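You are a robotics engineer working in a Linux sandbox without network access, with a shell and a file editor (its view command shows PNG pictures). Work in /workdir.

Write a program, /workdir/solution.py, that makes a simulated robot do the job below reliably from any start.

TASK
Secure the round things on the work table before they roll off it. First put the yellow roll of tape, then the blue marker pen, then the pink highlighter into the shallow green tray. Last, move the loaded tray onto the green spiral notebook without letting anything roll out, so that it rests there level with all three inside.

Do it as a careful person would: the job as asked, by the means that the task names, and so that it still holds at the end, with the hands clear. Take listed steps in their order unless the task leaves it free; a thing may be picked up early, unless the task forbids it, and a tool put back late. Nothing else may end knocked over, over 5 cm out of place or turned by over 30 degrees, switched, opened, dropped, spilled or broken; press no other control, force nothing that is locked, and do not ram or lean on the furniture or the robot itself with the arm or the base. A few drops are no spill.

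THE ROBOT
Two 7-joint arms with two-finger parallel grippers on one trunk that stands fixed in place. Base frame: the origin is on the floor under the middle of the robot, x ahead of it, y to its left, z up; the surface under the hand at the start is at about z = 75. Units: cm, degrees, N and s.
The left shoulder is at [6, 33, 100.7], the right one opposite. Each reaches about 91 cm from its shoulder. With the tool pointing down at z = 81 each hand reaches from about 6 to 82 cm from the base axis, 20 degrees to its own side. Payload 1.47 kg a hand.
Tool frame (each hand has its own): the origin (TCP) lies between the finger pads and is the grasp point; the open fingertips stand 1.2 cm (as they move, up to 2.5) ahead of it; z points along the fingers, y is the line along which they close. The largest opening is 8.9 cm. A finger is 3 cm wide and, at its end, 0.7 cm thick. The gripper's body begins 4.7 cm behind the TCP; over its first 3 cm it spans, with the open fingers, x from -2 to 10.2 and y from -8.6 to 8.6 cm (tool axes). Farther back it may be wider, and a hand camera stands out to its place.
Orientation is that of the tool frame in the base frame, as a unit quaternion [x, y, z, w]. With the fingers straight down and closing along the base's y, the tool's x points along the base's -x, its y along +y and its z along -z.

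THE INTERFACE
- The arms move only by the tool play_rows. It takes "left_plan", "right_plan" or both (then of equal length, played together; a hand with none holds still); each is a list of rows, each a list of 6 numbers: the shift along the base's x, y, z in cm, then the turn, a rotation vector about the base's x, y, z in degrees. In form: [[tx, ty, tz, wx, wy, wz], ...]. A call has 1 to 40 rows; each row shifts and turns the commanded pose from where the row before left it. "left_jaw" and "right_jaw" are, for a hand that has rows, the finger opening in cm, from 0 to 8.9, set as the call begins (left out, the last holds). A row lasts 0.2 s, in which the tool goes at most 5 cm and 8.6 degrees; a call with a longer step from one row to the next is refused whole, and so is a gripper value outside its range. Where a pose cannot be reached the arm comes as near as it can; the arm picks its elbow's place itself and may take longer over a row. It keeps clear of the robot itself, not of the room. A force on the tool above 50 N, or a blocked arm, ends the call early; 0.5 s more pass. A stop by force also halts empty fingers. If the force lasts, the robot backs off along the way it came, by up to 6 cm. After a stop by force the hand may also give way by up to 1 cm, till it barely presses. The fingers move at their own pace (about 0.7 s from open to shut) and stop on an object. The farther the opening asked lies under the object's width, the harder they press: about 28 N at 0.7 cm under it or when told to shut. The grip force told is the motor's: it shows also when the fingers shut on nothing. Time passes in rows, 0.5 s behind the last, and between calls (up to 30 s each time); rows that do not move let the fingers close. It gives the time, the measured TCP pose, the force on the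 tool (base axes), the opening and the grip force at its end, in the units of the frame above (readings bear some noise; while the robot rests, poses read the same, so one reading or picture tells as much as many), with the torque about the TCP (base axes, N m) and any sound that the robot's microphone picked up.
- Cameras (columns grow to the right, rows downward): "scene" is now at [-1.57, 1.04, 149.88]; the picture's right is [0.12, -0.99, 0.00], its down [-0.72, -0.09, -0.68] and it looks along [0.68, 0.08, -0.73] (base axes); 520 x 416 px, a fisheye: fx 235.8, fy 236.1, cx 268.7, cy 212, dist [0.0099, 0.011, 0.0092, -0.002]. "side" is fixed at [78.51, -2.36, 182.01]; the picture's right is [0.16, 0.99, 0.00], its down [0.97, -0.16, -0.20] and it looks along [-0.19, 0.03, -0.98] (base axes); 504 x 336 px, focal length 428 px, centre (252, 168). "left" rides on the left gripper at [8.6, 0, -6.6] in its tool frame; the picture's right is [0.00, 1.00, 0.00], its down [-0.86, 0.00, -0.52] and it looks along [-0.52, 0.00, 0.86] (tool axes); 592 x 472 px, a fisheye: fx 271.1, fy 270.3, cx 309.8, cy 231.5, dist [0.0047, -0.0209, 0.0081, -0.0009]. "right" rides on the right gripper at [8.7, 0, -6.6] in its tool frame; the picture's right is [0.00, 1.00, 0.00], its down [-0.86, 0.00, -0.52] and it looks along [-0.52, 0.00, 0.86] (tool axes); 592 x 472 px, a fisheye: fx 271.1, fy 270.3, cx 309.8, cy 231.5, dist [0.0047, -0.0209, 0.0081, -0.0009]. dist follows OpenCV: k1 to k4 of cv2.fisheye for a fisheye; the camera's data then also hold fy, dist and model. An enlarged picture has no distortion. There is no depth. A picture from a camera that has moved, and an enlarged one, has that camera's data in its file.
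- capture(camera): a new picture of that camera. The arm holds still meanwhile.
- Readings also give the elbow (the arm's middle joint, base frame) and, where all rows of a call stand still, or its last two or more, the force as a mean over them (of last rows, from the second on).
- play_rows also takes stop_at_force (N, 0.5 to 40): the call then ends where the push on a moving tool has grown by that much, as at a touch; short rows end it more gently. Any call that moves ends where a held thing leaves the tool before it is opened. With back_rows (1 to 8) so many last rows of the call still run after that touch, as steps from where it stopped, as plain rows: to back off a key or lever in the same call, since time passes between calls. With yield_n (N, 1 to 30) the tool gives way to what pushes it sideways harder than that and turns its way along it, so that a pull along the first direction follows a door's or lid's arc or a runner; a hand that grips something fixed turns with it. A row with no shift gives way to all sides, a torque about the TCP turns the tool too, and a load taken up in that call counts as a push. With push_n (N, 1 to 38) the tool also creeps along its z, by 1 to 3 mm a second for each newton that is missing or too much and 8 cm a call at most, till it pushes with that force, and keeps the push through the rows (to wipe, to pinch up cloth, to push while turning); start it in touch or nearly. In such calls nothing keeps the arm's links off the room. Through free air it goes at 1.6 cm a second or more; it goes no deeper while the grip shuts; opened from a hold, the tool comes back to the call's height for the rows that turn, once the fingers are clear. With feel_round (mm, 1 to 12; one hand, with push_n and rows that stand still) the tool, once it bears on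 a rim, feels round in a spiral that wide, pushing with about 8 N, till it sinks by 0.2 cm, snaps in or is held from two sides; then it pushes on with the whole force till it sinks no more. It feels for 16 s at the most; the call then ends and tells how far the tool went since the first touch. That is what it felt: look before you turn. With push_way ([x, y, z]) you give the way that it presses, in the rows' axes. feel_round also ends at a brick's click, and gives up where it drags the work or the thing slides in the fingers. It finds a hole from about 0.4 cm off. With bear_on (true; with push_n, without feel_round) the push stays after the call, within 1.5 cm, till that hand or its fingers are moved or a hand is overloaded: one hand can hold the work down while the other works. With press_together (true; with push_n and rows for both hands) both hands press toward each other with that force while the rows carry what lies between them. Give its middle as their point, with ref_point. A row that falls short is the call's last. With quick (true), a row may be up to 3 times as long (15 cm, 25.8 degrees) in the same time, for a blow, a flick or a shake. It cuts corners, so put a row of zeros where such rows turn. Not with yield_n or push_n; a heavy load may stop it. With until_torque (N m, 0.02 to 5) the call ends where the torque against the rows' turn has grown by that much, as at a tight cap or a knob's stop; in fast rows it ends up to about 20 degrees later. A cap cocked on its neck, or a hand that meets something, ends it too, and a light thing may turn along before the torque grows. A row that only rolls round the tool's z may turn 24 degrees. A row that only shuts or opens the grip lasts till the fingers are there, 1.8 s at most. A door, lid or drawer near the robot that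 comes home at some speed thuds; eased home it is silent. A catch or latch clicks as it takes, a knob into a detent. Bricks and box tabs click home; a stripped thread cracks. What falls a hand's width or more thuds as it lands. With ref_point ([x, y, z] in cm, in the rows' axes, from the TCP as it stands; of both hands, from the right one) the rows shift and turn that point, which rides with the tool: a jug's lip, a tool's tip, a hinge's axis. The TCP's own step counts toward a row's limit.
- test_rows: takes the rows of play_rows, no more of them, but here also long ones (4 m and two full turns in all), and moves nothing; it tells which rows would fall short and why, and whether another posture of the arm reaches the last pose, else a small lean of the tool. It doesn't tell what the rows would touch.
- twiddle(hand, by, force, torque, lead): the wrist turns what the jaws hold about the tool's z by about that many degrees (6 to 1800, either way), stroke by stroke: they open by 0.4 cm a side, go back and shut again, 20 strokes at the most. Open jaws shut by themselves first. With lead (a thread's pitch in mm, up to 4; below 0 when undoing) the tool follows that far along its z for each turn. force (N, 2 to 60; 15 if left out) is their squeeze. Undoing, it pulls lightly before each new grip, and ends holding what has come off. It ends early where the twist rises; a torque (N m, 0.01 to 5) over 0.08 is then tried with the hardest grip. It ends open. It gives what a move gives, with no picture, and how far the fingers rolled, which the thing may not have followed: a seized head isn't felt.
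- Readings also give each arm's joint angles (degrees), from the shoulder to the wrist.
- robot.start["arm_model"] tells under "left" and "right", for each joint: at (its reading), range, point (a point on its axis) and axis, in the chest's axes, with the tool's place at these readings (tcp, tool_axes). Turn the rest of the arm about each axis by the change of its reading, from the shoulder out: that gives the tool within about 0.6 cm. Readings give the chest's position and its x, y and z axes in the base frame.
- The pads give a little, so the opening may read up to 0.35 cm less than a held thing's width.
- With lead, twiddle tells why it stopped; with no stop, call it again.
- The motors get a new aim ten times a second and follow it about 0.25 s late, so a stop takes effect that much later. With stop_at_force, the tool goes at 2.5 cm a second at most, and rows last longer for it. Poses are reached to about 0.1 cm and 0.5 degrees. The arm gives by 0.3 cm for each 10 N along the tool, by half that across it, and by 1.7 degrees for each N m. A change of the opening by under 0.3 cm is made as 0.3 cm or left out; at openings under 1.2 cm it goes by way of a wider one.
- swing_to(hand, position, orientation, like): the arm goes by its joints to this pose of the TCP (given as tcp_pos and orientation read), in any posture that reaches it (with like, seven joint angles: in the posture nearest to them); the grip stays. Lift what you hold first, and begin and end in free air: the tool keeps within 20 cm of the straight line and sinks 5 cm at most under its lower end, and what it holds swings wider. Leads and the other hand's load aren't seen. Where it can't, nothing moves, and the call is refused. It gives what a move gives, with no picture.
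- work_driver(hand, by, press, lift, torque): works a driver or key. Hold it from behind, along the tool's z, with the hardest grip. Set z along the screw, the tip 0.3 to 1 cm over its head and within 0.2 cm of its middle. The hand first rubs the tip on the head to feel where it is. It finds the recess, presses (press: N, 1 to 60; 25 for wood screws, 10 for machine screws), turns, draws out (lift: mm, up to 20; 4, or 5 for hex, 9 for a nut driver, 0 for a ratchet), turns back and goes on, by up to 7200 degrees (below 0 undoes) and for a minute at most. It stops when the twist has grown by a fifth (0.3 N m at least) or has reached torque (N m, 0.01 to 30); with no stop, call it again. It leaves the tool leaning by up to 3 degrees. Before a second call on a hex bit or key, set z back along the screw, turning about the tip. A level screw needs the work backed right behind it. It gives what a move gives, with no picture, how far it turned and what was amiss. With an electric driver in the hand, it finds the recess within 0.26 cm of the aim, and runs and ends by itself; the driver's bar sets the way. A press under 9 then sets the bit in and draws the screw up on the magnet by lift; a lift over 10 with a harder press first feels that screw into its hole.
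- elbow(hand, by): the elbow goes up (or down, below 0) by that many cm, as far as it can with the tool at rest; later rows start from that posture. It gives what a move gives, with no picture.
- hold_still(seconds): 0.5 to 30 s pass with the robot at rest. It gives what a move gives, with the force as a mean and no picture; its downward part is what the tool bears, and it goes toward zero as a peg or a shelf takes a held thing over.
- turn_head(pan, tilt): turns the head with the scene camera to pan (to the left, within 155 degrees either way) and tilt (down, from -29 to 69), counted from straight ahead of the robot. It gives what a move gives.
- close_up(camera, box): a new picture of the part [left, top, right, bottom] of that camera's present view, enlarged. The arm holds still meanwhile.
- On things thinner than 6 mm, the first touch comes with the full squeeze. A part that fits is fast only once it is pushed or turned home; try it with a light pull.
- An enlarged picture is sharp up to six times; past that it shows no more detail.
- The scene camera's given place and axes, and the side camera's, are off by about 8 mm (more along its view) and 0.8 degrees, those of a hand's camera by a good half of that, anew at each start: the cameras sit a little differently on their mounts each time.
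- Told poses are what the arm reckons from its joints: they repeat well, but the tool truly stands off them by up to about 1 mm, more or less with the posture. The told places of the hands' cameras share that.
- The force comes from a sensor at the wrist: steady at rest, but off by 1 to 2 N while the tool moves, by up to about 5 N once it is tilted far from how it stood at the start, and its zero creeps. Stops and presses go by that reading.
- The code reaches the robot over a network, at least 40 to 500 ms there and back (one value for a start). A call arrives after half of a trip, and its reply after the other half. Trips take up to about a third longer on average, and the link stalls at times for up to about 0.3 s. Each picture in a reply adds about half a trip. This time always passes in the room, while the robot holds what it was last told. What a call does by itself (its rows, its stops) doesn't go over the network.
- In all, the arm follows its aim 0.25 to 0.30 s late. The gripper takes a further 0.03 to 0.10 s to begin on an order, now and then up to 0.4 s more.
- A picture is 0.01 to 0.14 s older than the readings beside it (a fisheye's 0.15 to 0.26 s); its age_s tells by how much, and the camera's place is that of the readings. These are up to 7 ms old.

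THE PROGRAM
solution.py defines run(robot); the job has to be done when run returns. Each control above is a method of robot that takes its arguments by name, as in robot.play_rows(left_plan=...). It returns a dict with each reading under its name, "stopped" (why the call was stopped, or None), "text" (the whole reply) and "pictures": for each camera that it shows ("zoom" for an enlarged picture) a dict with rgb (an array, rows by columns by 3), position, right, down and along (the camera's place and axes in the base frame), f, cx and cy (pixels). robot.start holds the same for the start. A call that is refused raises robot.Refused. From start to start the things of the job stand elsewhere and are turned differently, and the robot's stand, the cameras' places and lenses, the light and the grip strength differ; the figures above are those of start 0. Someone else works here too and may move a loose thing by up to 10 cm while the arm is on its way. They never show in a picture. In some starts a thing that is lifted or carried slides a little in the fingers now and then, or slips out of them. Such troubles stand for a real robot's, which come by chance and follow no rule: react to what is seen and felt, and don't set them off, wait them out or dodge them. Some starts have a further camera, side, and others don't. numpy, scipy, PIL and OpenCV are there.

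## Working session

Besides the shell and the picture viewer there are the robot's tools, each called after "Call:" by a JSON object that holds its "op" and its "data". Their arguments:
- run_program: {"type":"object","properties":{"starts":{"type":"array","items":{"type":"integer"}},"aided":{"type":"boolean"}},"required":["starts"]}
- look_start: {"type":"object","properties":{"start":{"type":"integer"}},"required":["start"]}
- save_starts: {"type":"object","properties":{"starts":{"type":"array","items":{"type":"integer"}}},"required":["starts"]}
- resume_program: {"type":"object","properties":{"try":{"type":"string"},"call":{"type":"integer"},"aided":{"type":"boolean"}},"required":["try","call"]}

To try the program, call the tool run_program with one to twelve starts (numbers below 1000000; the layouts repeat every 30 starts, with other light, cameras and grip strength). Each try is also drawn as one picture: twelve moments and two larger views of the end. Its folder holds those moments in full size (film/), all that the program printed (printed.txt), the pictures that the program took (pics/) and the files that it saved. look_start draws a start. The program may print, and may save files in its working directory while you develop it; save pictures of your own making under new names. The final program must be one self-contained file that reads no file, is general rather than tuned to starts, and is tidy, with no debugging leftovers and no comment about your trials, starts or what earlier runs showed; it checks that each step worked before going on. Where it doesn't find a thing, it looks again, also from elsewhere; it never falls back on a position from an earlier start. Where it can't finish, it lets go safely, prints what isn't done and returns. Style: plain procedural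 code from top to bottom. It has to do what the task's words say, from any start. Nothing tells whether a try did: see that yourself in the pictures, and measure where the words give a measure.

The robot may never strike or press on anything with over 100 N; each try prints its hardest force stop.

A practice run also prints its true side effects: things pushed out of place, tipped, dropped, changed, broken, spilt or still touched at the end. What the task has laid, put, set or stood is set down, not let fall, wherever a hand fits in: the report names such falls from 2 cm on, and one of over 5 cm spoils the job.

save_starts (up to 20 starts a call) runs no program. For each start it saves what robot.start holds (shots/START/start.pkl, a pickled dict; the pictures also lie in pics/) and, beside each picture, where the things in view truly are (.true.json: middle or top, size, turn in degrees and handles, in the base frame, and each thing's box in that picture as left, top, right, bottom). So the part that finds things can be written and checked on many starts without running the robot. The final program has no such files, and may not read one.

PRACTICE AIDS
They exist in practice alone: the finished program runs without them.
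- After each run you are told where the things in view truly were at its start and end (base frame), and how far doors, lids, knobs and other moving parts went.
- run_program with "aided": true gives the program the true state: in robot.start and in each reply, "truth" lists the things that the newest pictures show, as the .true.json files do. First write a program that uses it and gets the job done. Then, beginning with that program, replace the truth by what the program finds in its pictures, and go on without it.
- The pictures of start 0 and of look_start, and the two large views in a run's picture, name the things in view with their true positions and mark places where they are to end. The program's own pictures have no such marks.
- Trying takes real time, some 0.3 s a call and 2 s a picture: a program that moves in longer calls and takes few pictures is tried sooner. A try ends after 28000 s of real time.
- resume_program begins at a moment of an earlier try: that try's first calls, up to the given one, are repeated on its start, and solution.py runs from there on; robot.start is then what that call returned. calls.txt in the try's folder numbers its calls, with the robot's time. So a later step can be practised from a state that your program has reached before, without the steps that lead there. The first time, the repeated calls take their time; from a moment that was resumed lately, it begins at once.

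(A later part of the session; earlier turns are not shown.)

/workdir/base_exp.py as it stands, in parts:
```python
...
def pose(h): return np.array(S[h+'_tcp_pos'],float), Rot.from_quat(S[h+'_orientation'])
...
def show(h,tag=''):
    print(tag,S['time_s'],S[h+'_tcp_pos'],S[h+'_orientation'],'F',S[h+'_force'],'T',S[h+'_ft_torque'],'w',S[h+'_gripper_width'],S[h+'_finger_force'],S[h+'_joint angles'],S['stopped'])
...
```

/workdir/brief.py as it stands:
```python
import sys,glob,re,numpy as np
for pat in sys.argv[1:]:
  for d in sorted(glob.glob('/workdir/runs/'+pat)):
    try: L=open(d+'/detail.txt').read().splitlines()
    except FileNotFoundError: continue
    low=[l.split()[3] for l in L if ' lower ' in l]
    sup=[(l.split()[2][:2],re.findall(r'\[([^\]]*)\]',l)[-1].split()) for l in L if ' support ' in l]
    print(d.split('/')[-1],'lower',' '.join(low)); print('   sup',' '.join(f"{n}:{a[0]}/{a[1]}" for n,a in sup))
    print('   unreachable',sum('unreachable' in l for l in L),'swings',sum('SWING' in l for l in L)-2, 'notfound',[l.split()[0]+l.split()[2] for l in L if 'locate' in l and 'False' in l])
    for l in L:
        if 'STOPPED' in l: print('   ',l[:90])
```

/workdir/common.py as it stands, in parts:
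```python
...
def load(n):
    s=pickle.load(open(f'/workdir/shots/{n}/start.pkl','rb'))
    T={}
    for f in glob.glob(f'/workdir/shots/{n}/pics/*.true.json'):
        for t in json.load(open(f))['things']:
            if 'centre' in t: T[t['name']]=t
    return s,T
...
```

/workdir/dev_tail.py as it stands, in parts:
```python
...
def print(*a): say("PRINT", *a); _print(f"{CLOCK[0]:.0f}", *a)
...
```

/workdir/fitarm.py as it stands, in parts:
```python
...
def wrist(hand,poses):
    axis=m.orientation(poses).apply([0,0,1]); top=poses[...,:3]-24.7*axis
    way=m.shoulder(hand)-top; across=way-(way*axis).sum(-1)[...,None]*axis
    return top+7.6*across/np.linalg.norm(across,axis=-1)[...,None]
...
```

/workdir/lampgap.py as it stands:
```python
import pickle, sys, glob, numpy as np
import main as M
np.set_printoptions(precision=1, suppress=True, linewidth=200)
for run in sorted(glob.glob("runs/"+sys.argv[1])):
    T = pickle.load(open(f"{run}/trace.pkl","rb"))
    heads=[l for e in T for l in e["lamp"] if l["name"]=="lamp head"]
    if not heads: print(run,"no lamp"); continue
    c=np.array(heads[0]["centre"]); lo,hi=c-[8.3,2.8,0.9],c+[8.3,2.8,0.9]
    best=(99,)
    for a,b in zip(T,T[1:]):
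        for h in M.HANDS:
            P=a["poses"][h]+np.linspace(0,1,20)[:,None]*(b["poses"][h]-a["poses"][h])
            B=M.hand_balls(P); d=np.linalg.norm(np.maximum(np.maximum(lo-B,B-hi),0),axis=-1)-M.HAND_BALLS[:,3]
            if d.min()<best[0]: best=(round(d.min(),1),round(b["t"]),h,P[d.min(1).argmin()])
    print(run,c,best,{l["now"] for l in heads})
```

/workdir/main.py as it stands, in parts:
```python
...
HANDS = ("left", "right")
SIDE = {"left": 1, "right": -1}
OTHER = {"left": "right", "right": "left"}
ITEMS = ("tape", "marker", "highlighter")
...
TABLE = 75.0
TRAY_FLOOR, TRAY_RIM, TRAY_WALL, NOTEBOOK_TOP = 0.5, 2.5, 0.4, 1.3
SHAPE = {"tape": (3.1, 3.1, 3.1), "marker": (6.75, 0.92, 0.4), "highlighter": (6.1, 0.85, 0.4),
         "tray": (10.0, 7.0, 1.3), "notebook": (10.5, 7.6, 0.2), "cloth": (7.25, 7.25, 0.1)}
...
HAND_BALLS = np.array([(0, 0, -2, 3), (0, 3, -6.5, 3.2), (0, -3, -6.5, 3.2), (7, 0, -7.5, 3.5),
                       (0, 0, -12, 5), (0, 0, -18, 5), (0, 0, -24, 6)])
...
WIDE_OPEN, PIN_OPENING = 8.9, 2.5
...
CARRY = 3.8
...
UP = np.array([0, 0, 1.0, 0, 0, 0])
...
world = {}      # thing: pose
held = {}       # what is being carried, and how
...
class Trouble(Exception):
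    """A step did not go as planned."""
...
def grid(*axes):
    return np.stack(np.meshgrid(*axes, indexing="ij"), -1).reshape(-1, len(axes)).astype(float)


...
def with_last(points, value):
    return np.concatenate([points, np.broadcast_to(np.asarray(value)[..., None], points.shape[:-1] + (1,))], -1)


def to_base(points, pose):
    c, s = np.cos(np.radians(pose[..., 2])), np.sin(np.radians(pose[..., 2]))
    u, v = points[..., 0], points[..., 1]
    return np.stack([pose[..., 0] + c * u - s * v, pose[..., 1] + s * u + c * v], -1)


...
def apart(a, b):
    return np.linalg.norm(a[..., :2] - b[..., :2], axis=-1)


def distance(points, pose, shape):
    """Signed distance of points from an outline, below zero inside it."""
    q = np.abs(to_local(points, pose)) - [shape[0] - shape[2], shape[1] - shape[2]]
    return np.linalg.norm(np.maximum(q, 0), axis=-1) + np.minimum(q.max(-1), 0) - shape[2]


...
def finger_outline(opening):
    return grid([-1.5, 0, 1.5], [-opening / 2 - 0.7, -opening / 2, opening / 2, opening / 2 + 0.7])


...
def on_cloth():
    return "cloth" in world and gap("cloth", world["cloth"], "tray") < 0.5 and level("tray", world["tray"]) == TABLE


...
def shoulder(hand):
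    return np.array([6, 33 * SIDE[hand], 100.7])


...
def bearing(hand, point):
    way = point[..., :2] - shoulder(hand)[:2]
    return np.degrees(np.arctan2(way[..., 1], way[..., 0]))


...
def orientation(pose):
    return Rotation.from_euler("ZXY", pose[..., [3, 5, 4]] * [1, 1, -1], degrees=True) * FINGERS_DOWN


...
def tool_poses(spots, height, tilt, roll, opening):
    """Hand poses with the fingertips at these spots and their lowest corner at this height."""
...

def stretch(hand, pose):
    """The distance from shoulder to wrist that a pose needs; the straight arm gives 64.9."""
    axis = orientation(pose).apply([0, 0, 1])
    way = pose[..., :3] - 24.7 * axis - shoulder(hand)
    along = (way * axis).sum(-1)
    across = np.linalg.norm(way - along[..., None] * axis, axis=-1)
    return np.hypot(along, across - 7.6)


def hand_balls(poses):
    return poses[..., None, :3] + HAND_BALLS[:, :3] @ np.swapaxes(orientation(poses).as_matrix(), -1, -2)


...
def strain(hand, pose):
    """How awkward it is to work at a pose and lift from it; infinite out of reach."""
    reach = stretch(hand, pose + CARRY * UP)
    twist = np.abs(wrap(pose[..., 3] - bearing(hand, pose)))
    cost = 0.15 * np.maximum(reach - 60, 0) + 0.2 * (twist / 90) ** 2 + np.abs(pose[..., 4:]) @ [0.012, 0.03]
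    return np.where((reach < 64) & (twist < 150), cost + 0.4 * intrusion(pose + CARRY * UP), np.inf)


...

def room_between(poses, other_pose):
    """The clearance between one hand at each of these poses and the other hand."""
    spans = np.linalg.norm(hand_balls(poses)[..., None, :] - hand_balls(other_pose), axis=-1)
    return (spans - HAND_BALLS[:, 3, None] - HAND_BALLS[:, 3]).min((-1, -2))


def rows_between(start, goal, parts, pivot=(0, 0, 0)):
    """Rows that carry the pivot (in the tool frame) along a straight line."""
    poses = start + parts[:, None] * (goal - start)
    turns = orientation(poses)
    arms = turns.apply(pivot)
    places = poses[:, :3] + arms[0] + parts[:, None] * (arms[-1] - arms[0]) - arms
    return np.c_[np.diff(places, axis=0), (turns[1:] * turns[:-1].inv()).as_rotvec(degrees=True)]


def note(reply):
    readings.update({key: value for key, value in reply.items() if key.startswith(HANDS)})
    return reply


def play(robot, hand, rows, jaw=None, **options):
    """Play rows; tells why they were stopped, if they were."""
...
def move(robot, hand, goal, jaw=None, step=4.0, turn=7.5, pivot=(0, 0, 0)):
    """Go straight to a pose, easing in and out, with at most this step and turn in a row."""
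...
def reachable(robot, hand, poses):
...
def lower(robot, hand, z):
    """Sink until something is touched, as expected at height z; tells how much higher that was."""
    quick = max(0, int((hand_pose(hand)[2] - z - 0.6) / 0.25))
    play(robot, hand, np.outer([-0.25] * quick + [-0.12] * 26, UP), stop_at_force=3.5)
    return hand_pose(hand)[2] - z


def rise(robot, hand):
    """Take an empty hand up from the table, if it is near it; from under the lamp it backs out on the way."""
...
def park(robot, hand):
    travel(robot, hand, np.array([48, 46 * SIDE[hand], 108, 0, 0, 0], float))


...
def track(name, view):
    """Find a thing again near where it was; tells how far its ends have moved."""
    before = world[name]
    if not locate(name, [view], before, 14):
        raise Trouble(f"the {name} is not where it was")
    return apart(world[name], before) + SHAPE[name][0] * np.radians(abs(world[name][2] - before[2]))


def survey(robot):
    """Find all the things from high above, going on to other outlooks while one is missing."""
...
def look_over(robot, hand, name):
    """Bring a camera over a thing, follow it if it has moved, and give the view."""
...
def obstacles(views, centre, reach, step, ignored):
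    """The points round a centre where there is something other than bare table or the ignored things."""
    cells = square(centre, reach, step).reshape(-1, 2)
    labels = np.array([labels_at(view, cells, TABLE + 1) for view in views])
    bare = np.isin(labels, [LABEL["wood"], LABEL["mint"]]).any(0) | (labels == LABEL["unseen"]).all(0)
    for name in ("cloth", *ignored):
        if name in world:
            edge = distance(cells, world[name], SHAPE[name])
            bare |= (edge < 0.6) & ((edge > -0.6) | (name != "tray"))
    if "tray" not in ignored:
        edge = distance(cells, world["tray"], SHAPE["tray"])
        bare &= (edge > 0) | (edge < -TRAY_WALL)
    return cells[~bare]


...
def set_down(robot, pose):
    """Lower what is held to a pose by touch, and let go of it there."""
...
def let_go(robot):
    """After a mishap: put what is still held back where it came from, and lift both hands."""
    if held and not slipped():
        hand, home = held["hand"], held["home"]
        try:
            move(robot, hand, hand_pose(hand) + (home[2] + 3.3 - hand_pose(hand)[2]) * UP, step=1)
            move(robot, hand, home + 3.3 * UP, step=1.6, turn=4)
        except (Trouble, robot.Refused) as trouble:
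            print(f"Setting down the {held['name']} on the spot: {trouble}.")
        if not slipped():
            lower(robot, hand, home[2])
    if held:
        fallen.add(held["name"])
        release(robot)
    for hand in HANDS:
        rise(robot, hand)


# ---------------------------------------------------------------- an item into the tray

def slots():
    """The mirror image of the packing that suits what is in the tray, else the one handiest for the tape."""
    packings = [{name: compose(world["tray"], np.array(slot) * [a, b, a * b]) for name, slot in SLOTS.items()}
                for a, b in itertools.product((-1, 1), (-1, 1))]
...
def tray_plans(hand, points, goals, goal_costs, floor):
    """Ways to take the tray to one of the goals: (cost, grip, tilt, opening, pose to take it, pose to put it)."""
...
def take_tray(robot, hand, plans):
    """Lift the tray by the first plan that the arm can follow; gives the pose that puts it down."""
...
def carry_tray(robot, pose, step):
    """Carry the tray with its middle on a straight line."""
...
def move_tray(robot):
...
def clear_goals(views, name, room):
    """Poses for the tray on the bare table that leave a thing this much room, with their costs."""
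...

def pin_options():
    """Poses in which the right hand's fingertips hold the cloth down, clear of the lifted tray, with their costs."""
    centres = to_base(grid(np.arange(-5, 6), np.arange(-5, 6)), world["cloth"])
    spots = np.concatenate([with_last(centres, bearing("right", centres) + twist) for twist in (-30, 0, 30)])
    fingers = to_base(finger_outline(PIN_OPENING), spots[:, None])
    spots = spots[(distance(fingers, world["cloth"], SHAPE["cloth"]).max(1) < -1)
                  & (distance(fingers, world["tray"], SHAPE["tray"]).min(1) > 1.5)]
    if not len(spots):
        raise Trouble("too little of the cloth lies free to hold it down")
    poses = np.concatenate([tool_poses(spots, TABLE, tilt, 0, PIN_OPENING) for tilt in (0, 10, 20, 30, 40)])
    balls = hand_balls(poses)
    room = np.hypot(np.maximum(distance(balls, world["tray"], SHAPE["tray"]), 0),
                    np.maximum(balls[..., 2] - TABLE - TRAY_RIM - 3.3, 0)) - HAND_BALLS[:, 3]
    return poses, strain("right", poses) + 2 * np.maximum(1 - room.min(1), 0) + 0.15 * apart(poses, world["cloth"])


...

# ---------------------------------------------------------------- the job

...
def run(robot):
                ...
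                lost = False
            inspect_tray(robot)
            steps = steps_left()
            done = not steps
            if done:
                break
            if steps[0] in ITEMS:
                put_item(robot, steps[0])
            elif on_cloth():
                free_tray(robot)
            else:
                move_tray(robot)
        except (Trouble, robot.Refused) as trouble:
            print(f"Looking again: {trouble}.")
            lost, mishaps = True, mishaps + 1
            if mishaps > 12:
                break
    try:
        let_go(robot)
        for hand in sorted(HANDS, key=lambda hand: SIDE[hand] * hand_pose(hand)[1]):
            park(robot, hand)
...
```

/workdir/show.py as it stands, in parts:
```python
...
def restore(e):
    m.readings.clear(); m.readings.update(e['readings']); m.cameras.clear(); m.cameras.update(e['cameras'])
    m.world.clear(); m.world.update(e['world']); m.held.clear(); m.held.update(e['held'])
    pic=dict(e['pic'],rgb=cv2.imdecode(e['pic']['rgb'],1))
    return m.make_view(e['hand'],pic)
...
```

```bash
cd /workdir && python3 - <<'EOF'
s=open('main.py').read()
def rep(a,b):
    global s
    assert s.count(a)==1,(s.count(a),a)
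    s=s.replace(a,b)
def between(a,b,new):
    global s
    i,j=s.index(a),s.index(b); s=s[:i]+new+s[j:]
between('def stretch(hand, pose):','def hand_balls','''def wrist(hand, pose):
    """Where the wrist is: behind the hand, and set off toward the shoulder."""
    axis = orientation(pose).apply([0, 0, 1])
    behind = pose[..., :3] - 24.7 * axis
    way = shoulder(hand) - behind
    across = way - (way * axis).sum(-1, keepdims=True) * axis
    return behind + 7.6 * across / np.linalg.norm(across, axis=-1, keepdims=True)


def stretch(hand, pose):
    """The distance from shoulder to wrist that a pose needs; the straight arm gives 64.9."""
    return np.linalg.norm(wrist(hand, pose) - shoulder(hand), axis=-1)


''')
between('def room_between(','def rows_between','''def arm_balls(hand, poses):
    """The centres and radii of balls that stand in for a hand and its forearm."""
    start = wrist(hand, poses)[..., None, :]
    forearm = start + np.array([[0], [0.13], [0.26], [0.4]]) * (shoulder(hand) + [0, 0, 15] - start)
    return np.concatenate([hand_balls(poses), forearm], -2), np.r_[HAND_BALLS[:, 3], [5.5] * 4]


def room_between(balls, other_balls):
    """The clearance between one arm in each of its poses and the other arm in all of its poses."""
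    spans = np.linalg.norm(balls[0][:, None, :, None] - other_balls[0][:, None], axis=-1)
    return (spans - balls[1][:, None] - other_balls[1]).min((1, 2, 3))


''')
rep('''    if "tray" not in ignored:
        edge = distance(cells, world["tray"], SHAPE["tray"])
''','''    for name in set(ITEMS) - set(ignored):
        bare &= distance(cells, world[name], SHAPE[name]) > 0
    if "tray" not in ignored:
        edge = distance(cells, world["tray"], SHAPE["tray"])
''')
rep('''    for hand in HANDS:
        rise(robot, hand)


# ---------------------------------------------------------------- an item''','''    for hand in HANDS:
        try:
            rise(robot, hand)
        except Trouble:
            park(robot, OTHER[hand])
            rise(robot, hand)


# ---------------------------------------------------------------- an item''')
between('def pin_options():','# ---------------------------------------------------------------- the job','''def pin_options(hand):
    """The best poses in which fingertips hold the cloth down, clear of the lifted tray, with their costs."""
    centres = to_base(grid(np.arange(-6, 7), np.arange(-6, 7)), world["cloth"])
    spots = np.concatenate([with_last(centres, bearing(hand, centres) + twist) for twist in (-30, 0, 30)])
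    fingers = to_base(finger_outline(PIN_OPENING), spots[:, None])
    costs = np.maximum(distance(fingers, world["cloth"], SHAPE["cloth"]).max(1) + 1, 0)
    costs[distance(fingers, world["tray"], SHAPE["tray"]).min(1) < 1.2] = np.inf
    poses = np.concatenate([tool_poses(spots, TABLE, tilt, 0, PIN_OPENING) for tilt in (0, 10, 20, 30, 40)])
    balls = hand_balls(poses)
    room = np.hypot(np.maximum(distance(balls, world["tray"], SHAPE["tray"]), 0),
                    np.maximum(balls[..., 2] - TABLE - TRAY_RIM - 3.3, 0)) - HAND_BALLS[:, 3]
    costs = np.tile(costs, 5) + strain(hand, poses) + 2 * np.maximum(1 - room.min(1), 0)
    costs += 0.15 * apart(poses, world["cloth"])
    best = costs.argsort()[:300]
    return poses[best], costs[best]


def drawing_plans(taker, views, points):
    """Pairs of a pose that pins the cloth and a plan that draws the tray off it: (cost, taker, pose, plan)."""
    goals, costs = clear_goals(views, "cloth", 7)
    costs += 0.3 * np.maximum(2 - SIDE[taker] * (goals[:, 1] - world["tray"][1]), 0)  # away from the other arm
    pins, pin_costs = pin_options(OTHER[taker])
    pin_balls, pairs = arm_balls(OTHER[taker], pins), []
    for plan in tray_plans(taker, points, goals, costs, TABLE)[:100]:
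        pick, place = plan[-2:]
        path = np.array([pick, pick + CARRY * UP, (pick + place) / 2 + 3 * UP, place + 3 * UP])
        room = room_between(pin_balls, arm_balls(taker, path))
        total = np.where(room > 0, plan[0] + pin_costs + 0.2 * np.maximum(6 - room, 0) + np.maximum(3 - room, 0), np.inf)
        if np.isfinite(total.min()):
            pairs.append((total.min(), taker, pins[total.argmin()], plan))
    return pairs


def pin_cloth(robot, pairs):
    """Hold the cloth down; gives the other hand, and its plans for the tray that keep clear of this one."""
    for _, taker, pin, _ in pairs[:20]:
        holder = OTHER[taker]
        park(robot, taker)
        if reachable(robot, holder, [pin + CARRY * UP, pin]):
            move(robot, holder, pin + CARRY * UP, jaw=PIN_OPENING)
            if lower(robot, holder, pin[2]) > 1:
                raise Trouble("the fingers met something above the cloth")
            play(robot, holder, np.zeros((6, 6)), push_n=16, push_way=[0, 0, -1], bear_on=True)
            return taker, [pair[3] for pair in pairs if pair[1] == taker]
    raise Trouble("the cloth is out of reach")


def free_tray(robot):
    """Draw the tray off the cloth, which would cling to it, while the cloth is held; tells whether that was done."""
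    views = survey(robot)
    view = look_over(robot, "right", "tray")
    if not on_cloth():
        return False
    for name in ITEMS:
        track(name, view)
    points = obstacles([view], world["tray"], 13, 0.25, ["tray"])
    pairs = sorted((pair for hand in HANDS for pair in drawing_plans(hand, views, points)), key=lambda pair: pair[0])
    if not pairs:
        return False
    taker, plans = pin_cloth(robot, pairs)
    place = take_tray(robot, taker, plans)
    onward = np.r_[(place - held["home"])[:2] / apart(place, held["home"]), 0, 0, 0, 0]
    for extra in (0, 2, 4):
        carry_tray(robot, place + extra * onward + 3 * UP, 0.8)
        pull = note(robot.hold_still(seconds=0.5))[taker + "_force"]
        if np.hypot(*pull[:2]) < 3:
            held["home"] = place
            play(robot, OTHER[taker], np.tile(1.3 * UP, (4, 1)))
            carry_tray(robot, place + 3 * UP, 0.8)
            set_down(robot, place)
            park(robot, taker)
            return True
    raise Trouble("the cloth does not come off the tray")


''')
rep('''            elif on_cloth():
                free_tray(robot)
            else:
                move_tray(robot)
''','''            elif not (on_cloth() and free_tray(robot)):
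                move_tray(robot)
''')
open('main.py','w').write(s)
EOF
cat > off2.py <<'EOF'
import time,sys,glob,pickle, numpy as np, main as m, show
np.set_printoptions(precision=1, suppress=True, linewidth=200)
for run in sys.argv[1:]:
    L=show.log(run)
    lines=open(f'runs/{run}/detail.txt').read().split('\n')
    k=[i for i,l in enumerate(lines) if 'FREE_TRAY' in l]
    if not k: continue
    idx=[int(l.split()[2]) for l in lines[k[0]:] if ' view ' in l][:4]
    views=[show.restore(L[i]) for i in idx[:2]]; view=show.restore(L[idx[2]]); 
    m.track('tray',view)
    for n in m.ITEMS: m.track(n,view)
    pts=m.obstacles([view],m.world['tray'],13,.25,['tray']); t0=time.time()
    print(run,'tray',m.world['tray'],'cloth',m.world['cloth'])
    for h in m.HANDS:
        P=sorted(m.drawing_plans(h,views,pts),key=lambda p:p[0])
        if not P: print('   ',h,'none'); continue
        c,_,pin,plan=P[0]
        room=m.room_between(m.arm_balls(m.OTHER[h],pin[None]),m.arm_balls(h,np.array([plan[4],plan[4]+3.8*m.UP])))
        print('   ',h,len(P),round(c,1),'pin',pin[:5],'plan',round(plan[0],1),plan[1],plan[4][:5],'->',plan[5][:2],'room',room,round(time.time()-t0,1))
EOF
python3 off2.py 021_start16 021_start17 021_start18 021_start23 021_start9 021_start15 021_start21 021_start8 020_start122
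```

```text
021_start16 tray [63.3 -1.3 63.6] cloth [71.3  1.3 13.1]
    left 83 6.7 pin [74.6 -2.6 77.8 54.2 20. ] plan 2.9 [ -1.    6.8 180. ] [  56.9    1.2   78.5 -116.4   10. ] -> [40.   9.9] room [4.9] 1.7
    right 97 6.4 pin [ 74.9   9.4  77.9 -49.4  30. ] plan 2.5 [-1.   6.8  0. ] [56.5  0.5 78.5 63.6 10. ] -> [39.4 -5.1] room [6.] 3.6
021_start17 tray [58.3 -5.6 97.2] cloth [71.8 -3.7 14.9]
    left 49 2.8 pin [70.9 -5.2 77.7 53.4 10. ] plan 1.8 [  0.    6.8 180. ] [ 51.4  -5.6  78.6 -82.8  20. ] -> [41.9 -2.5] room [3.1] 2.2
    right 80 1.9 pin [ 72.1  -1.7  77.8 -58.   20. ] plan 1.4 [0.  6.8 0. ] [51.5 -6.4 78.2 97.2  0. ] -> [43.  -9.2] room [6.] 5.0
021_start18 tray [56.9 -1.2 21.5] cloth [71.6 -4.1 14.4]
    left 84 2.6 pin [73.  -6.9 77.7 21.3 10. ] plan 1.8 [0.  6.8 0. ] [54.4  5.1 78.2 21.5  0. ] -> [50.1 18.5] room [6.5] 2.5
    right 81 3.7 pin [ 73.8   1.8  77.9 -55.2  30. ] plan 2.2 [ 0.  -6.8  0. ] [58.6 -7.8 78.6 21.5 20. ] -> [ 49.4 -17. ] room [5.8] 4.2
021_start23 tray [ 61.1  -4.5 172.1] cloth [71.7 -8.8 13.7]
    left 98 3.6 pin [ 75.5 -10.5  77.8 -12.4  20. ] plan 2.2 [  0.   -6.8 180. ] [61.6  2.3 78.5 -7.9 10. ] -> [46.4  7.2] room [3.2] 1.6
    right 62 7.0 pin [ 74.6  -6.4  77.8 -29.9  20. ] plan 3.1 [  0.    6.8 180. ] [ 58.6 -11.   78.6  -7.9  40. ] -> [ 43.4 -18.7] room [4.5] 3.6
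021_start9 tray [ 70.4  -6.9 166.1] cloth [82.5 -2.9 13.2]
    left 62 10.3 pin [84.1 -6.8 77.9 18.6 30. ] plan 3.4 [  2.   -6.8 180. ] [ 68.6   0.6  78.6 -13.9  40. ] -> [55.2 14. ] room [3.5] 1.1
    right 100 4.4 pin [ 81.5   2.4  77.9 -52.6  40. ] plan 1.8 [  0.    6.8 180. ] [ 68.8 -13.5  78.2 -13.9   0. ] -> [ 56.3 -19.8] room [9.8] 2.8
021_start21 tray [ 65.9 -13.6  96.8] cloth [77.1 -8.6 18. ]
    left 75 6.9 pin [ 79.7 -12.4  77.8  45.9  20. ] plan 3.0 [  1.    6.8 180. ] [ 58.9 -11.9  78.6 -83.2  40. ] -> [47.5 -8.2] room [3.2] 1.1
    right 99 4.2 pin [ 78.8  -2.3  77.9 -56.4  40. ] plan 1.7 [0.  6.8 0. ] [ 59.2 -14.4  78.2  96.8   0. ] -> [ 48.3 -16.2] room [10.7] 3.5
021_start8 tray [66.4 -2.5 16.7] cloth [76.2 -3.9 14.3]
    left 72 6.0 pin [ 78.5 -10.4  77.9  47.9  40. ] plan 2.1 [0.  6.8 0. ] [64.4  4.  78.2 16.7  0. ] -> [56.2 20.1] room [8.8] 1.6
    right 82 8.3 pin [ 78.6   2.7  77.9 -22.7  30. ] plan 2.6 [ 0.  -6.8  0. ] [67.2 -9.4 78.7 16.7 30. ] -> [ 52.9 -16.6] room [5.5] 3.0
020_start122 tray [64.7  4.  13.7] cloth [76.5  1.3 13.6]
    left 100 3.5 pin [77.4 -3.6 77.9 53.  40. ] plan 2.0 [0.  6.8 0. ] [63.  10.7 78.2 13.7  0. ] -> [55.3 25.8] room [9.3] 1.9
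    right 80 6.7 pin [79.6  6.2 77.8 10.3 20. ] plan 2.8 [-1.  -6.8  0. ] [63.8 -3.2 78.6 13.7 40. ] -> [51.3 -9.5] room [3.6] 3.2
```

```bash
cd /workdir && awk 'length>120{print FILENAME": "FNR}' main.py; cat main.py dev_tail.py > solution.py
```

```text
main.py: 1033
```

Call:
{"op": "run_program", "data": {"starts": [16,9,21,17,23,8], "aided": true}}

```text
start 16: the program ran to its end; ended at 300 s after 137 calls; force stops 0; side effects: none; picture: runs/025_start16/film.png
truly, at the start (base frame, cm): insulating tape middle [38.8, 10.6, 75.9], turned 20.0 degrees; small tray top [63.7, -1.5, 75.5], turned -117.0 degrees; marker pen middle [53.2, 36.0, 75.9], turned 50.0 degrees; highlighter middle [46.2, -13.9, 75.8], turned 101.0 degrees; small tray middle [63.7, -1.5, 76.3], turned -117.0 degrees; notebook middle [64.7, -24.6, 75.6], turned -99.0 degrees; blue phone middle [70.0, 25.0, 75.4], turned 4.0 degrees; screen cloth middle [71.7, 1.2, 75.1], its own corners [[77.1, 10.7, 75.1], [63.6, 6.8, 75.0], [66.5, -7.4, 75.0], [80.4, -3.4, 75.1]], 100% lying open; gadget drawer middle [53.7, -0.5, 62.3], slid to 0.0 (shut 0.0, open 32.8)
truly, at the end (base frame, cm): insulating tape middle [70.7, -27.6, 77.6], turned -81.0 degrees; small tray top [65.0, -25.1, 76.7], turned 171.0 degrees; marker pen middle [63.8, -30.8, 77.5], turned -8.0 degrees; highlighter middle [61.1, -26.4, 77.5], turned 150.0 degrees; small tray middle [65.0, -25.1, 77.5], turned 171.0 degrees; notebook middle [64.7, -24.6, 75.6], turned -99.0 degrees; white charger middle [73.0, 47.8, 76.3], turned -95.0 degrees; table phone plug middle [72.5, 38.5, 75.3], turned -87.0 degrees; power bank middle [71.8, 60.3, 76.5], turned -100.0 degrees; table wide usb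 plug middle [77.5, 47.4, 76.4], turned -95.0 degrees; blue phone middle [70.0, 25.0, 75.4], turned 4.0 degrees
truly, parts that move: gadget drawer slides from 0 (shut) to 328 (open) mm: 0 at the start, 0 to 0 on the way, 0 at the end; lamp head turns from -20 (shut) to 50 (open) degrees: -0.4 at the start, -0.4 to -0.4 on the way, -0.4 at the end; lamp button slides from 0 (shut) to 2 (open) mm: -0 at the start, -0 to -0 on the way, -0 at the end; blue phone power key slides from 0 (shut) to 1 (open) mm: -0 at the start, -0 to -0 on the way, -0 at the end; power bank button slides from 0 (shut) to 1 (open) mm: -0 at the start, -0 to -0 on the way, -0 at the end; stationery drawer slides from 0 (shut) to 328 (open) mm: 0 at the start, 0 to 0 on the way, 0 at the end
300 Done: the tray rests on the notebook with the tape, the marker and the highlighter in it.
{'far': (0.4, 'notebook', 16), 'near': (0.44, 'highlighter', 24)} {'left': array([-0.39,  0.27,  0.78]), 'right': array([-0.27,  0.  , -0.27])}

start 9: the program ran to its end; ended at 268 s after 139 calls; force stops 0; side effects: none; picture: runs/025_start9/film.png
truly, at the start (base frame, cm): insulating tape middle [67.2, 22.5, 75.9], turned -41.0 degrees; small tray top [70.2, -7.4, 75.5], turned 167.0 degrees; marker pen middle [68.4, 38.2, 75.9], turned -97.0 degrees; highlighter middle [50.9, 8.0, 75.8], turned -84.0 degrees; small tray middle [70.2, -7.4, 76.3], turned 167.0 degrees; notebook middle [64.2, -36.9, 75.6], turned -85.0 degrees; blue phone middle [80.0, 20.0, 75.4], turned 4.0 degrees; gadget drawer middle [63.7, -5.5, 62.3], slid to 0.0 (shut 0.0, open 32.8); table phone plug middle [82.5, 33.5, 75.3], turned -87.0 degrees; screen cloth middle [81.7, -3.8, 75.1], its own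 corners [[87.1, 5.7, 75.1], [73.2, 1.7, 75.2], [76.5, -12.4, 75.0], [90.4, -8.4, 75.1]], 100% lying open; white charger middle [83.0, 42.8, 76.3], turned -95.0 degrees
truly, at the end (base frame, cm): insulating tape middle [58.6, -35.8, 77.6], turned -22.0 degrees; small tray top [64.4, -37.3, 76.7], turned -175.0 degrees; marker pen middle [64.7, -40.5, 77.6], turned -165.0 degrees; highlighter middle [67.7, -34.6, 77.5], turned -145.0 degrees; small tray middle [64.4, -37.3, 77.5], turned -175.0 degrees; notebook middle [64.2, -36.9, 75.6], turned -85.0 degrees
truly, parts that move: gadget drawer slides from 0 (shut) to 328 (open) mm: 0 at the start, 0 to 0 on the way, 0 at the end; power bank button slides from 0 (shut) to 1 (open) mm: -0 at the start, -0 to -0 on the way, -0 at the end; lamp head turns from -20 (shut) to 50 (open) degrees: -0.4 at the start, -0.4 to -0.4 on the way, -0.4 at the end; lamp button slides from 0 (shut) to 2 (open) mm: -0 at the start, -0 to -0 on the way, -0 at the end; blue phone power key slides from 0 (shut) to 1 (open) mm: -0 at the start, -0 to -0 on the way, -0 at the end; stationery drawer slides from 0 (shut) to 328 (open) mm: 0 at the start, 0 to 0 on the way, 0 at the end
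268 Done: the tray rests on the notebook with the tape, the marker and the highlighter in it.
{'far': (0.82, 'tray', 16), 'near': (0.43, 'notebook', 20)} {'left': array([-0.03,  0.06, -0.18]), 'right': array([-0.21, -0.36, -0.24])}

start 21: the program ran to its end; ended at 307 s after 135 calls; force stops 0; side effects: none; picture: runs/025_start21/film.png
truly, at the start (base frame, cm): insulating tape middle [43.6, 30.2, 75.9], turned -57.0 degrees; small tray top [64.0, -12.3, 75.5], turned -86.0 degrees; marker pen middle [57.1, 33.7, 75.9], turned -101.0 degrees; highlighter middle [42.9, -15.2, 75.8], turned -61.0 degrees; small tray middle [64.0, -12.3, 76.3], turned -86.0 degrees; notebook middle [53.4, -37.2, 75.6], turned -54.0 degrees; blue phone middle [75.0, 15.0, 75.4], turned 4.0 degrees; table phone plug middle [77.5, 28.5, 75.3], turned -87.0 degrees; gadget drawer middle [58.7, -10.5, 62.3], slid to 0.0 (shut 0.0, open 32.8); white charger middle [78.0, 37.8, 76.3], turned -95.0 degrees; screen cloth middle [76.7, -8.8, 75.1], its own corners [[82.2, 0.7, 75.1], [68.6, -3.2, 75.0], [71.5, -17.4, 75.1], [85.4, -13.5, 75.1]], 100% lying open; table wide usb plug middle [82.5, 37.4, 76.4], turned -95.0 degrees
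truly, at the end (base frame, cm): insulating tape middle [55.8, -31.9, 77.6], turned -109.0 degrees; small tray top [53.7, -37.1, 76.7], turned -143.0 degrees; marker pen middle [55.5, -39.8, 77.6], turned 28.0 degrees; highlighter middle [49.7, -36.3, 77.5], turned 7.0 degrees; small tray middle [53.7, -37.1, 77.5], turned -143.0 degrees; notebook middle [53.4, -37.2, 75.6], turned -54.0 degrees; power bank middle [76.8, 50.3, 76.5], turned -100.0 degrees; white charger middle [78.0, 37.8, 76.3], turned -95.0 degrees
truly, parts that move: gadget drawer slides from 0 (shut) to 328 (open) mm: 0 at the start, 0 to 0 on the way, 0 at the end; lamp head turns from -20 (shut) to 50 (open) degrees: -0.4 at the start, -0.4 to -0.4 on the way, -0.4 at the end; lamp button slides from 0 (shut) to 2 (open) mm: -0 at the start, -0 to -0 on the way, -0 at the end; stationery drawer slides from 0 (shut) to 328 (open) mm: 0 at the start, 0 to 0 on the way, 0 at the end; power bank button slides from 0 (shut) to 1 (open) mm: -0 at the start, -0 to -0 on the way, -0 at the end; blue phone power key slides from 0 (shut) to 1 (open) mm: -0 at the start, -0 to -0 on the way, -0 at the end
307 Done: the tray rests on the notebook with the tape, the marker and the highlighter in it.
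{'far': (1.09, 'notebook', 22), 'near': (0.74, 'notebook', 6)} {'left': array([-0.57,  0.03, -0.18]), 'right': array([ 0.39,  0.15, -0.18])}

start 17: the program ran to its end; ended at 266 s after 138 calls; force stops 0; side effects: none; picture: runs/025_start17/film.png
truly, at the start (base frame, cm): insulating tape middle [41.9, 29.6, 75.9], turned 33.0 degrees; small tray top [58.2, -5.7, 75.5], turned 97.0 degrees; marker pen middle [55.8, 45.4, 75.9], turned 142.0 degrees; highlighter middle [40.5, -8.4, 75.8], turned 168.0 degrees; small tray middle [58.2, -5.7, 76.3], turned 97.0 degrees; notebook middle [41.3, -32.9, 75.6], turned -180.0 degrees; blue phone middle [70.0, 20.0, 75.4], turned 4.0 degrees; table phone plug middle [72.5, 33.5, 75.3], turned -87.0 degrees; white charger middle [73.0, 42.8, 76.3], turned -95.0 degrees; screen cloth middle [71.7, -3.8, 75.1], its own corners [[77.2, 5.7, 75.1], [63.5, 1.8, 75.0], [66.5, -12.4, 75.1], [80.4, -8.5, 75.1]], 100% lying open; table wide usb plug middle [77.5, 42.4, 76.4], turned -95.0 degrees; empty cable box middle [82.8, 9.8, 76.3], turned -176.0 degrees; gadget drawer middle [53.7, -5.5, 62.3], slid to 0.0 (shut 0.0, open 32.8)
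truly, at the end (base frame, cm): insulating tape middle [38.3, -27.9, 77.6], turned 52.0 degrees; small tray top [40.8, -32.7, 76.7], turned 91.0 degrees; marker pen middle [44.3, -32.8, 77.6], turned 81.0 degrees; highlighter middle [39.3, -35.0, 77.5], turned -119.0 degrees; small tray middle [40.8, -32.7, 77.5], turned 91.0 degrees; notebook middle [41.3, -32.9, 75.6], turned -180.0 degrees; white charger middle [73.0, 42.8, 76.3], turned -95.0 degrees; power bank middle [71.8, 55.3, 76.5], turned -100.0 degrees; table phone plug middle [72.5, 33.5, 75.3], turned -87.0 degrees; table wide usb plug middle [77.5, 42.4, 76.4], turned -95.0 degrees
truly, parts that move: gadget drawer slides from 0 (shut) to 328 (open) mm: 0 at the start, 0 to 0 on the way, 0 at the end; lamp head turns from -20 (shut) to 50 (open) degrees: -0.4 at the start, -0.4 to -0.4 on the way, -0.4 at the end; lamp button slides from 0 (shut) to 2 (open) mm: -0 at the start, -0 to -0 on the way, -0 at the end; blue phone power key slides from 0 (shut) to 1 (open) mm: -0 at the start, -0 to -0 on the way, -0 at the end; stationery drawer slides from 0 (shut) to 328 (open) mm: 0 at the start, 0 to 0 on the way, 0 at the end; power bank button slides from 0 (shut) to 1 (open) mm: -0 at the start, -0 to -0 on the way, -0 at the end; fan rotor turns from 0 (shut) to 360 (open) degrees: 0 at the start, 0 to 0 on the way, 0 at the end
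266 Done: the tray rests on the notebook with the tape, the marker and the highlighter in it.
{'far': (1.14, 'highlighter', 1), 'near': (0.73, 'highlighter', 12)} {'left': array([ 0.27, -0.42, -0.54]), 'right': array([-0.36,  0.27,  0.51])}

start 23: the program ran to its end; ended at 293 s after 136 calls; force stops 0; side effects: none; picture: runs/025_start23/film.png
truly, at the start (base frame, cm): insulating tape middle [39.0, 7.8, 75.9], turned 121.0 degrees; small tray top [60.9, -4.4, 75.5], turned -7.0 degrees; marker pen middle [61.8, 30.9, 75.9], turned -80.0 degrees; highlighter middle [43.1, -7.6, 75.8], turned -35.0 degrees; small tray middle [60.9, -4.4, 76.3], turned -7.0 degrees; notebook middle [50.6, -31.3, 75.6], turned 91.0 degrees; screen cloth middle [71.7, -8.8, 75.1], its own corners [[77.2, 0.7, 75.1], [63.6, -3.2, 75.0], [66.5, -17.4, 75.1], [80.4, -13.5, 75.1]], 100% lying open; gadget drawer middle [53.7, -10.5, 62.3], slid to 0.0 (shut 0.0, open 32.8); blue phone middle [70.0, 15.0, 75.4], turned 4.0 degrees; lamp head middle [90.5, -6.6, 100.7], turned to -0.4 degrees (shut -20.0, open 50.0); table phone plug middle [72.5, 28.5, 75.3], turned -87.0 degrees
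truly, at the end (base frame, cm): insulating tape middle [45.2, -29.5, 77.6], turned 152.0 degrees; small tray top [50.6, -31.0, 76.7], turned 1.0 degrees; marker pen middle [50.9, -34.5, 77.6], turned 11.0 degrees; highlighter middle [53.6, -29.1, 77.5], turned 32.0 degrees; small tray middle [50.6, -31.0, 77.5], turned 1.0 degrees; notebook middle [50.6, -31.3, 75.6], turned 91.0 degrees; power bank button middle [69.1, 50.8, 78.0], slid to -0.0 (shut 0.0, open 0.1); power bank middle [71.8, 50.3, 76.5], turned -100.0 degrees; white charger middle [73.0, 37.8, 76.3], turned -95.0 degrees; table wide usb plug middle [77.5, 37.4, 76.4], turned -95.0 degrees; table phone plug middle [72.5, 28.5, 75.3], turned -87.0 degrees
truly, parts that move: gadget drawer slides from 0 (shut) to 328 (open) mm: 0 at the start, 0 to 0 on the way, 0 at the end; lamp head turns from -20 (shut) to 50 (open) degrees: -0.4 at the start, -0.4 to -0.4 on the way, -0.4 at the end; lamp button slides from 0 (shut) to 2 (open) mm: -0 at the start, -0 to -0 on the way, -0 at the end; blue phone power key slides from 0 (shut) to 1 (open) mm: -0 at the start, -0 to -0 on the way, -0 at the end; power bank button slides from 0 (shut) to 1 (open) mm: -0 at the start, -0 to -0 on the way, -0 at the end; stationery drawer slides from 0 (shut) to 328 (open) mm: 0 at the start, 0 to 0 on the way, 0 at the end; fan button slides from 0 (shut) to 2 (open) mm: -0 at the start, -0 to -0 on the way, -0 at the end
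292 Done: the tray rests on the notebook with the tape, the marker and the highlighter in it.
{'far': (0.49, 'highlighter', 16), 'near': (0.31, 'tape', 10)} {'left': array([ 0.48,  0.03, -0.51]), 'right': array([ 0.27, -0.51, -0.66])}

start 8: the program ran to its end; ended at 266 s after 139 calls; force stops 0; side effects: none; picture: runs/025_start8/film.png
truly, at the start (base frame, cm): insulating tape middle [67.0, 19.6, 75.9], turned -85.0 degrees; small tray top [66.9, -2.3, 75.5], turned 16.0 degrees; marker pen middle [68.5, 32.2, 75.9], turned 1.0 degrees; highlighter middle [43.8, -15.0, 75.8], turned 45.0 degrees; small tray middle [66.9, -2.3, 76.3], turned 16.0 degrees; notebook middle [56.8, -34.8, 75.6], turned 15.0 degrees; blue phone middle [75.0, 20.0, 75.4], turned 4.0 degrees; table phone plug middle [77.5, 33.5, 75.3], turned -87.0 degrees; screen cloth middle [76.7, -3.8, 75.1], its own corners [[82.2, 5.7, 75.1], [68.6, 1.7, 75.0], [71.5, -12.4, 75.1], [85.4, -8.5, 75.1]], 100% lying open; white charger middle [78.0, 42.8, 76.3], turned -95.0 degrees; empty cable box middle [87.8, 9.8, 76.3], turned -176.0 degrees; gadget drawer middle [58.7, -5.5, 62.3], slid to 0.0 (shut 0.0, open 32.8); table wide usb plug middle [82.5, 42.4, 76.4], turned -95.0 degrees; lamp head middle [95.5, -1.6, 100.7], turned to -0.4 degrees (shut -20.0, open 50.0)
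truly, at the end (base frame, cm): insulating tape middle [58.0, -29.9, 77.6], turned 125.0 degrees; small tray top [56.9, -35.2, 76.7], turned -75.0 degrees; marker pen middle [52.3, -37.0, 77.6], turned -74.0 degrees; highlighter middle [57.4, -38.8, 77.5], turned -55.0 degrees; small tray middle [56.9, -35.2, 77.5], turned -75.0 degrees; notebook middle [56.8, -34.8, 75.6], turned 15.0 degrees; power bank middle [76.8, 55.3, 76.5], turned -100.0 degrees; white charger middle [78.0, 42.8, 76.3], turned -95.0 degrees
truly, parts that move: gadget drawer slides from 0 (shut) to 328 (open) mm: 0 at the start, 0 to 0 on the way, 0 at the end; lamp head turns from -20 (shut) to 50 (open) degrees: -0.4 at the start, -0.4 to -0.4 on the way, -0.4 at the end; lamp button slides from 0 (shut) to 2 (open) mm: -0 at the start, -0 to -0 on the way, -0 at the end; power bank button slides from 0 (shut) to 1 (open) mm: -0 at the start, -0 to -0 on the way, -0 at the end; stationery drawer slides from 0 (shut) to 328 (open) mm: 0 at the start, 0 to 0 on the way, 0 at the end; blue phone power key slides from 0 (shut) to 1 (open) mm: -0 at the start, -0 to -0 on the way, -0 at the end
266 Done: the tray rests on the notebook with the tape, the marker and the highlighter in it.
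{'far': (0.68, 'notebook', 23), 'near': (0.57, 'highlighter', 19)} {'left': array([-0.39, -0.09, -0.3 ]), 'right': array([-0.33,  0.  ,  0.24])}
```

```bash
cd /workdir && python3 lampgap.py '025_*'; cat > clothchk.py <<'EOF'
import sys,glob,pickle,numpy as np
np.set_printoptions(precision=1, suppress=True, linewidth=200)
for run in sorted(glob.glob("runs/"+sys.argv[1])):
    L=pickle.load(open(run+'/log.pkl','rb'))
    C=[e['truth']['cloth'] for e in L if 'cloth' in e['truth']]
    if not C: continue
    a,b=np.array(C[0]['own_corners']),np.array(C[-1]['own_corners'])
    ang=lambda c: np.degrees(np.arctan2(*((c[0]-c[1])+(c[3]-c[2]))[1::-1]))
    d=open(run+'/detail.txt').read()
    print(run,'cloth moved',np.array(C[-1]['centre'])-C[0]['centre'],'turn',round(ang(b)-ang(a),1),'open',C[-1]['lies_open'],'unreach',d.count('unreachable'),[l[l.index('TAKE')+5:][:34] for l in d.split('\n') if 'TAKE' in l and 'tray' in l])
EOF
python3 clothchk.py '025_*'; python3 brief.py '025_*' | cut -c1-220 | head -30
```

```text
runs/025_start16 [ 90.5   3.4 100.7] (np.float64(4.4), 240, 'left', array([ 75.5,   9.3,  84. , -49.5,  30.2,   0.1])) {-0.4}
runs/025_start17 [ 90.5  -1.6 100.7] (np.float64(6.8), 210, 'left', array([ 71.9,  -1.7,  84.1, -58.1,  19.7,   0.1])) {-0.4}
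runs/025_start21 [ 95.5  -6.6 100.7] (np.float64(5.8), 251, 'left', array([ 77.9,  -6. ,  84. , -28.4,  30.2,   0.1])) {-0.4}
runs/025_start23 [ 90.5  -6.6 100.7] (np.float64(3.7), 234, 'right', array([ 75.4, -10.6,  84.1, -12.5,  20. ,  -0.2])) {-0.4}
runs/025_start8 [ 95.5  -1.6 100.7] (np.float64(7.9), 204, 'right', array([ 78.5, -10.3,  84. ,  48.3,  40.1,  -0. ])) {-0.4}
runs/025_start9 [100.5  -1.6 100.7] (np.float64(7.8), 216, 'left', array([ 82.1,   1.9,  84. , -52.2,  40. ,   0.2])) {-0.4}
runs/025_start16 cloth moved [-0.4  0.   0.1] turn -2.5 open 0.96 unreach 0 ['right tray [-1.   6.8  0. ] 10 1.7', 'right tray [0.  6.8 0. ] 0 1.79999']
runs/025_start17 cloth moved [ 0.  -0.1  0. ] turn -0.2 open 1.0 unreach 0 ['right tray [0.  6.8 0. ] 0 1.79999', 'right tray [0.  6.8 0. ] 0 1.79999']
runs/025_start21 cloth moved [0.3 0.  0. ] turn 20.8 open 1.0 unreach 0 ['right tray [  0.    6.8 180. ] -10', 'right tray [ 0.  -6.8  0. ] 0 1.79']
runs/025_start23 cloth moved [ 0.2 -0.1  0.2] turn 2.0 open 0.96 unreach 0 ['left tray [  0.   -6.8 180. ] 10 1', 'right tray [  0.    6.8 180. ] 0 1']
runs/025_start8 cloth moved [-0.5 -0.4  0.1] turn 9.3 open 0.98 unreach 0 ['left tray [0.  6.8 0. ] 0 1.799999', 'right tray [0.  6.8 0. ] 10 1.7999']
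runs/025_start9 cloth moved [0.  0.1 0. ] turn -0.3 open 1.0 unreach 0 ['right tray [  0.    6.8 180. ] 0 1', 'right tray [  0.    6.8 180. ] 0 1']
025_start16 lower 0.04 -0.03 0.05 -0.17 0.05 -0.01 0.17 0.03 0.47 -0.01 -0.02
   sup tr:0.73/0.1 ta:0.56/0.21 tr:0.53/0.05 ma:0.46/0.12 tr:0.61/0.03 hi:0.39/0.04
   unreachable 0 swings 0 notfound ['296notebook']
025_start17 lower -0.0 1.02 -0.02 -0.06 0.03 -0.08 0.04 -0.08 -0.06 -0.09 -0.05
   sup tr:0.71/0.1 ta:0.27/0.5 tr:0.57/0.1 ma:0.47/0.14 tr:0.6/0.07 hi:0.45/0.03
   unreachable 0 swings 0 notfound ['263notebook']
025_start21 lower 0.03 -0.03 0.04 -0.39 0.03 -0.08 0.16 -0.06 0.98 0.73 1.19
   sup tr:0.71/0.12 ta:0.56/0.2 tr:0.52/0.06 ma:0.5/0.21 tr:0.63/0.04 hi:0.44/0.02
   unreachable 0 swings 0 notfound ['303notebook']
025_start23 lower 0.03 -0.05 0.05 -0.03 0.07 -0.03 0.16 -0.01 -0.13 -0.06 -0.1
   sup tr:0.51/0.11 ta:0.16/0.63 tr:0.68/0. ma:0.44/0.13 tr:0.63/0. hi:0.43/0.02
   unreachable 0 swings 0 notfound ['289notebook']
025_start8 lower 0.2 0.1 0.23 -0.07 -0.03 -0.07 0.01 0.16 0.82 -0.19 0.32
   sup tr:0.68/0.1 ta:0.56/0.01 tr:0.56/0.06 ma:0.46/0.14 tr:0.6/0. hi:0.45/0.03
   unreachable 0 swings 0 notfound ['263notebook']
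025_start9 lower 0.01 -0.06 0.03 -0.1 0.1 -0.01 0.12 0.02 -0.06 -0.04 -0.08
   sup tr:0.54/0.1 ta:0.62/0.08 tr:0.62/0.01 ma:0.43/0.05 tr:0.48/0. hi:0.46/0.03
   unreachable 0 swings 0 notfound ['265notebook']
```

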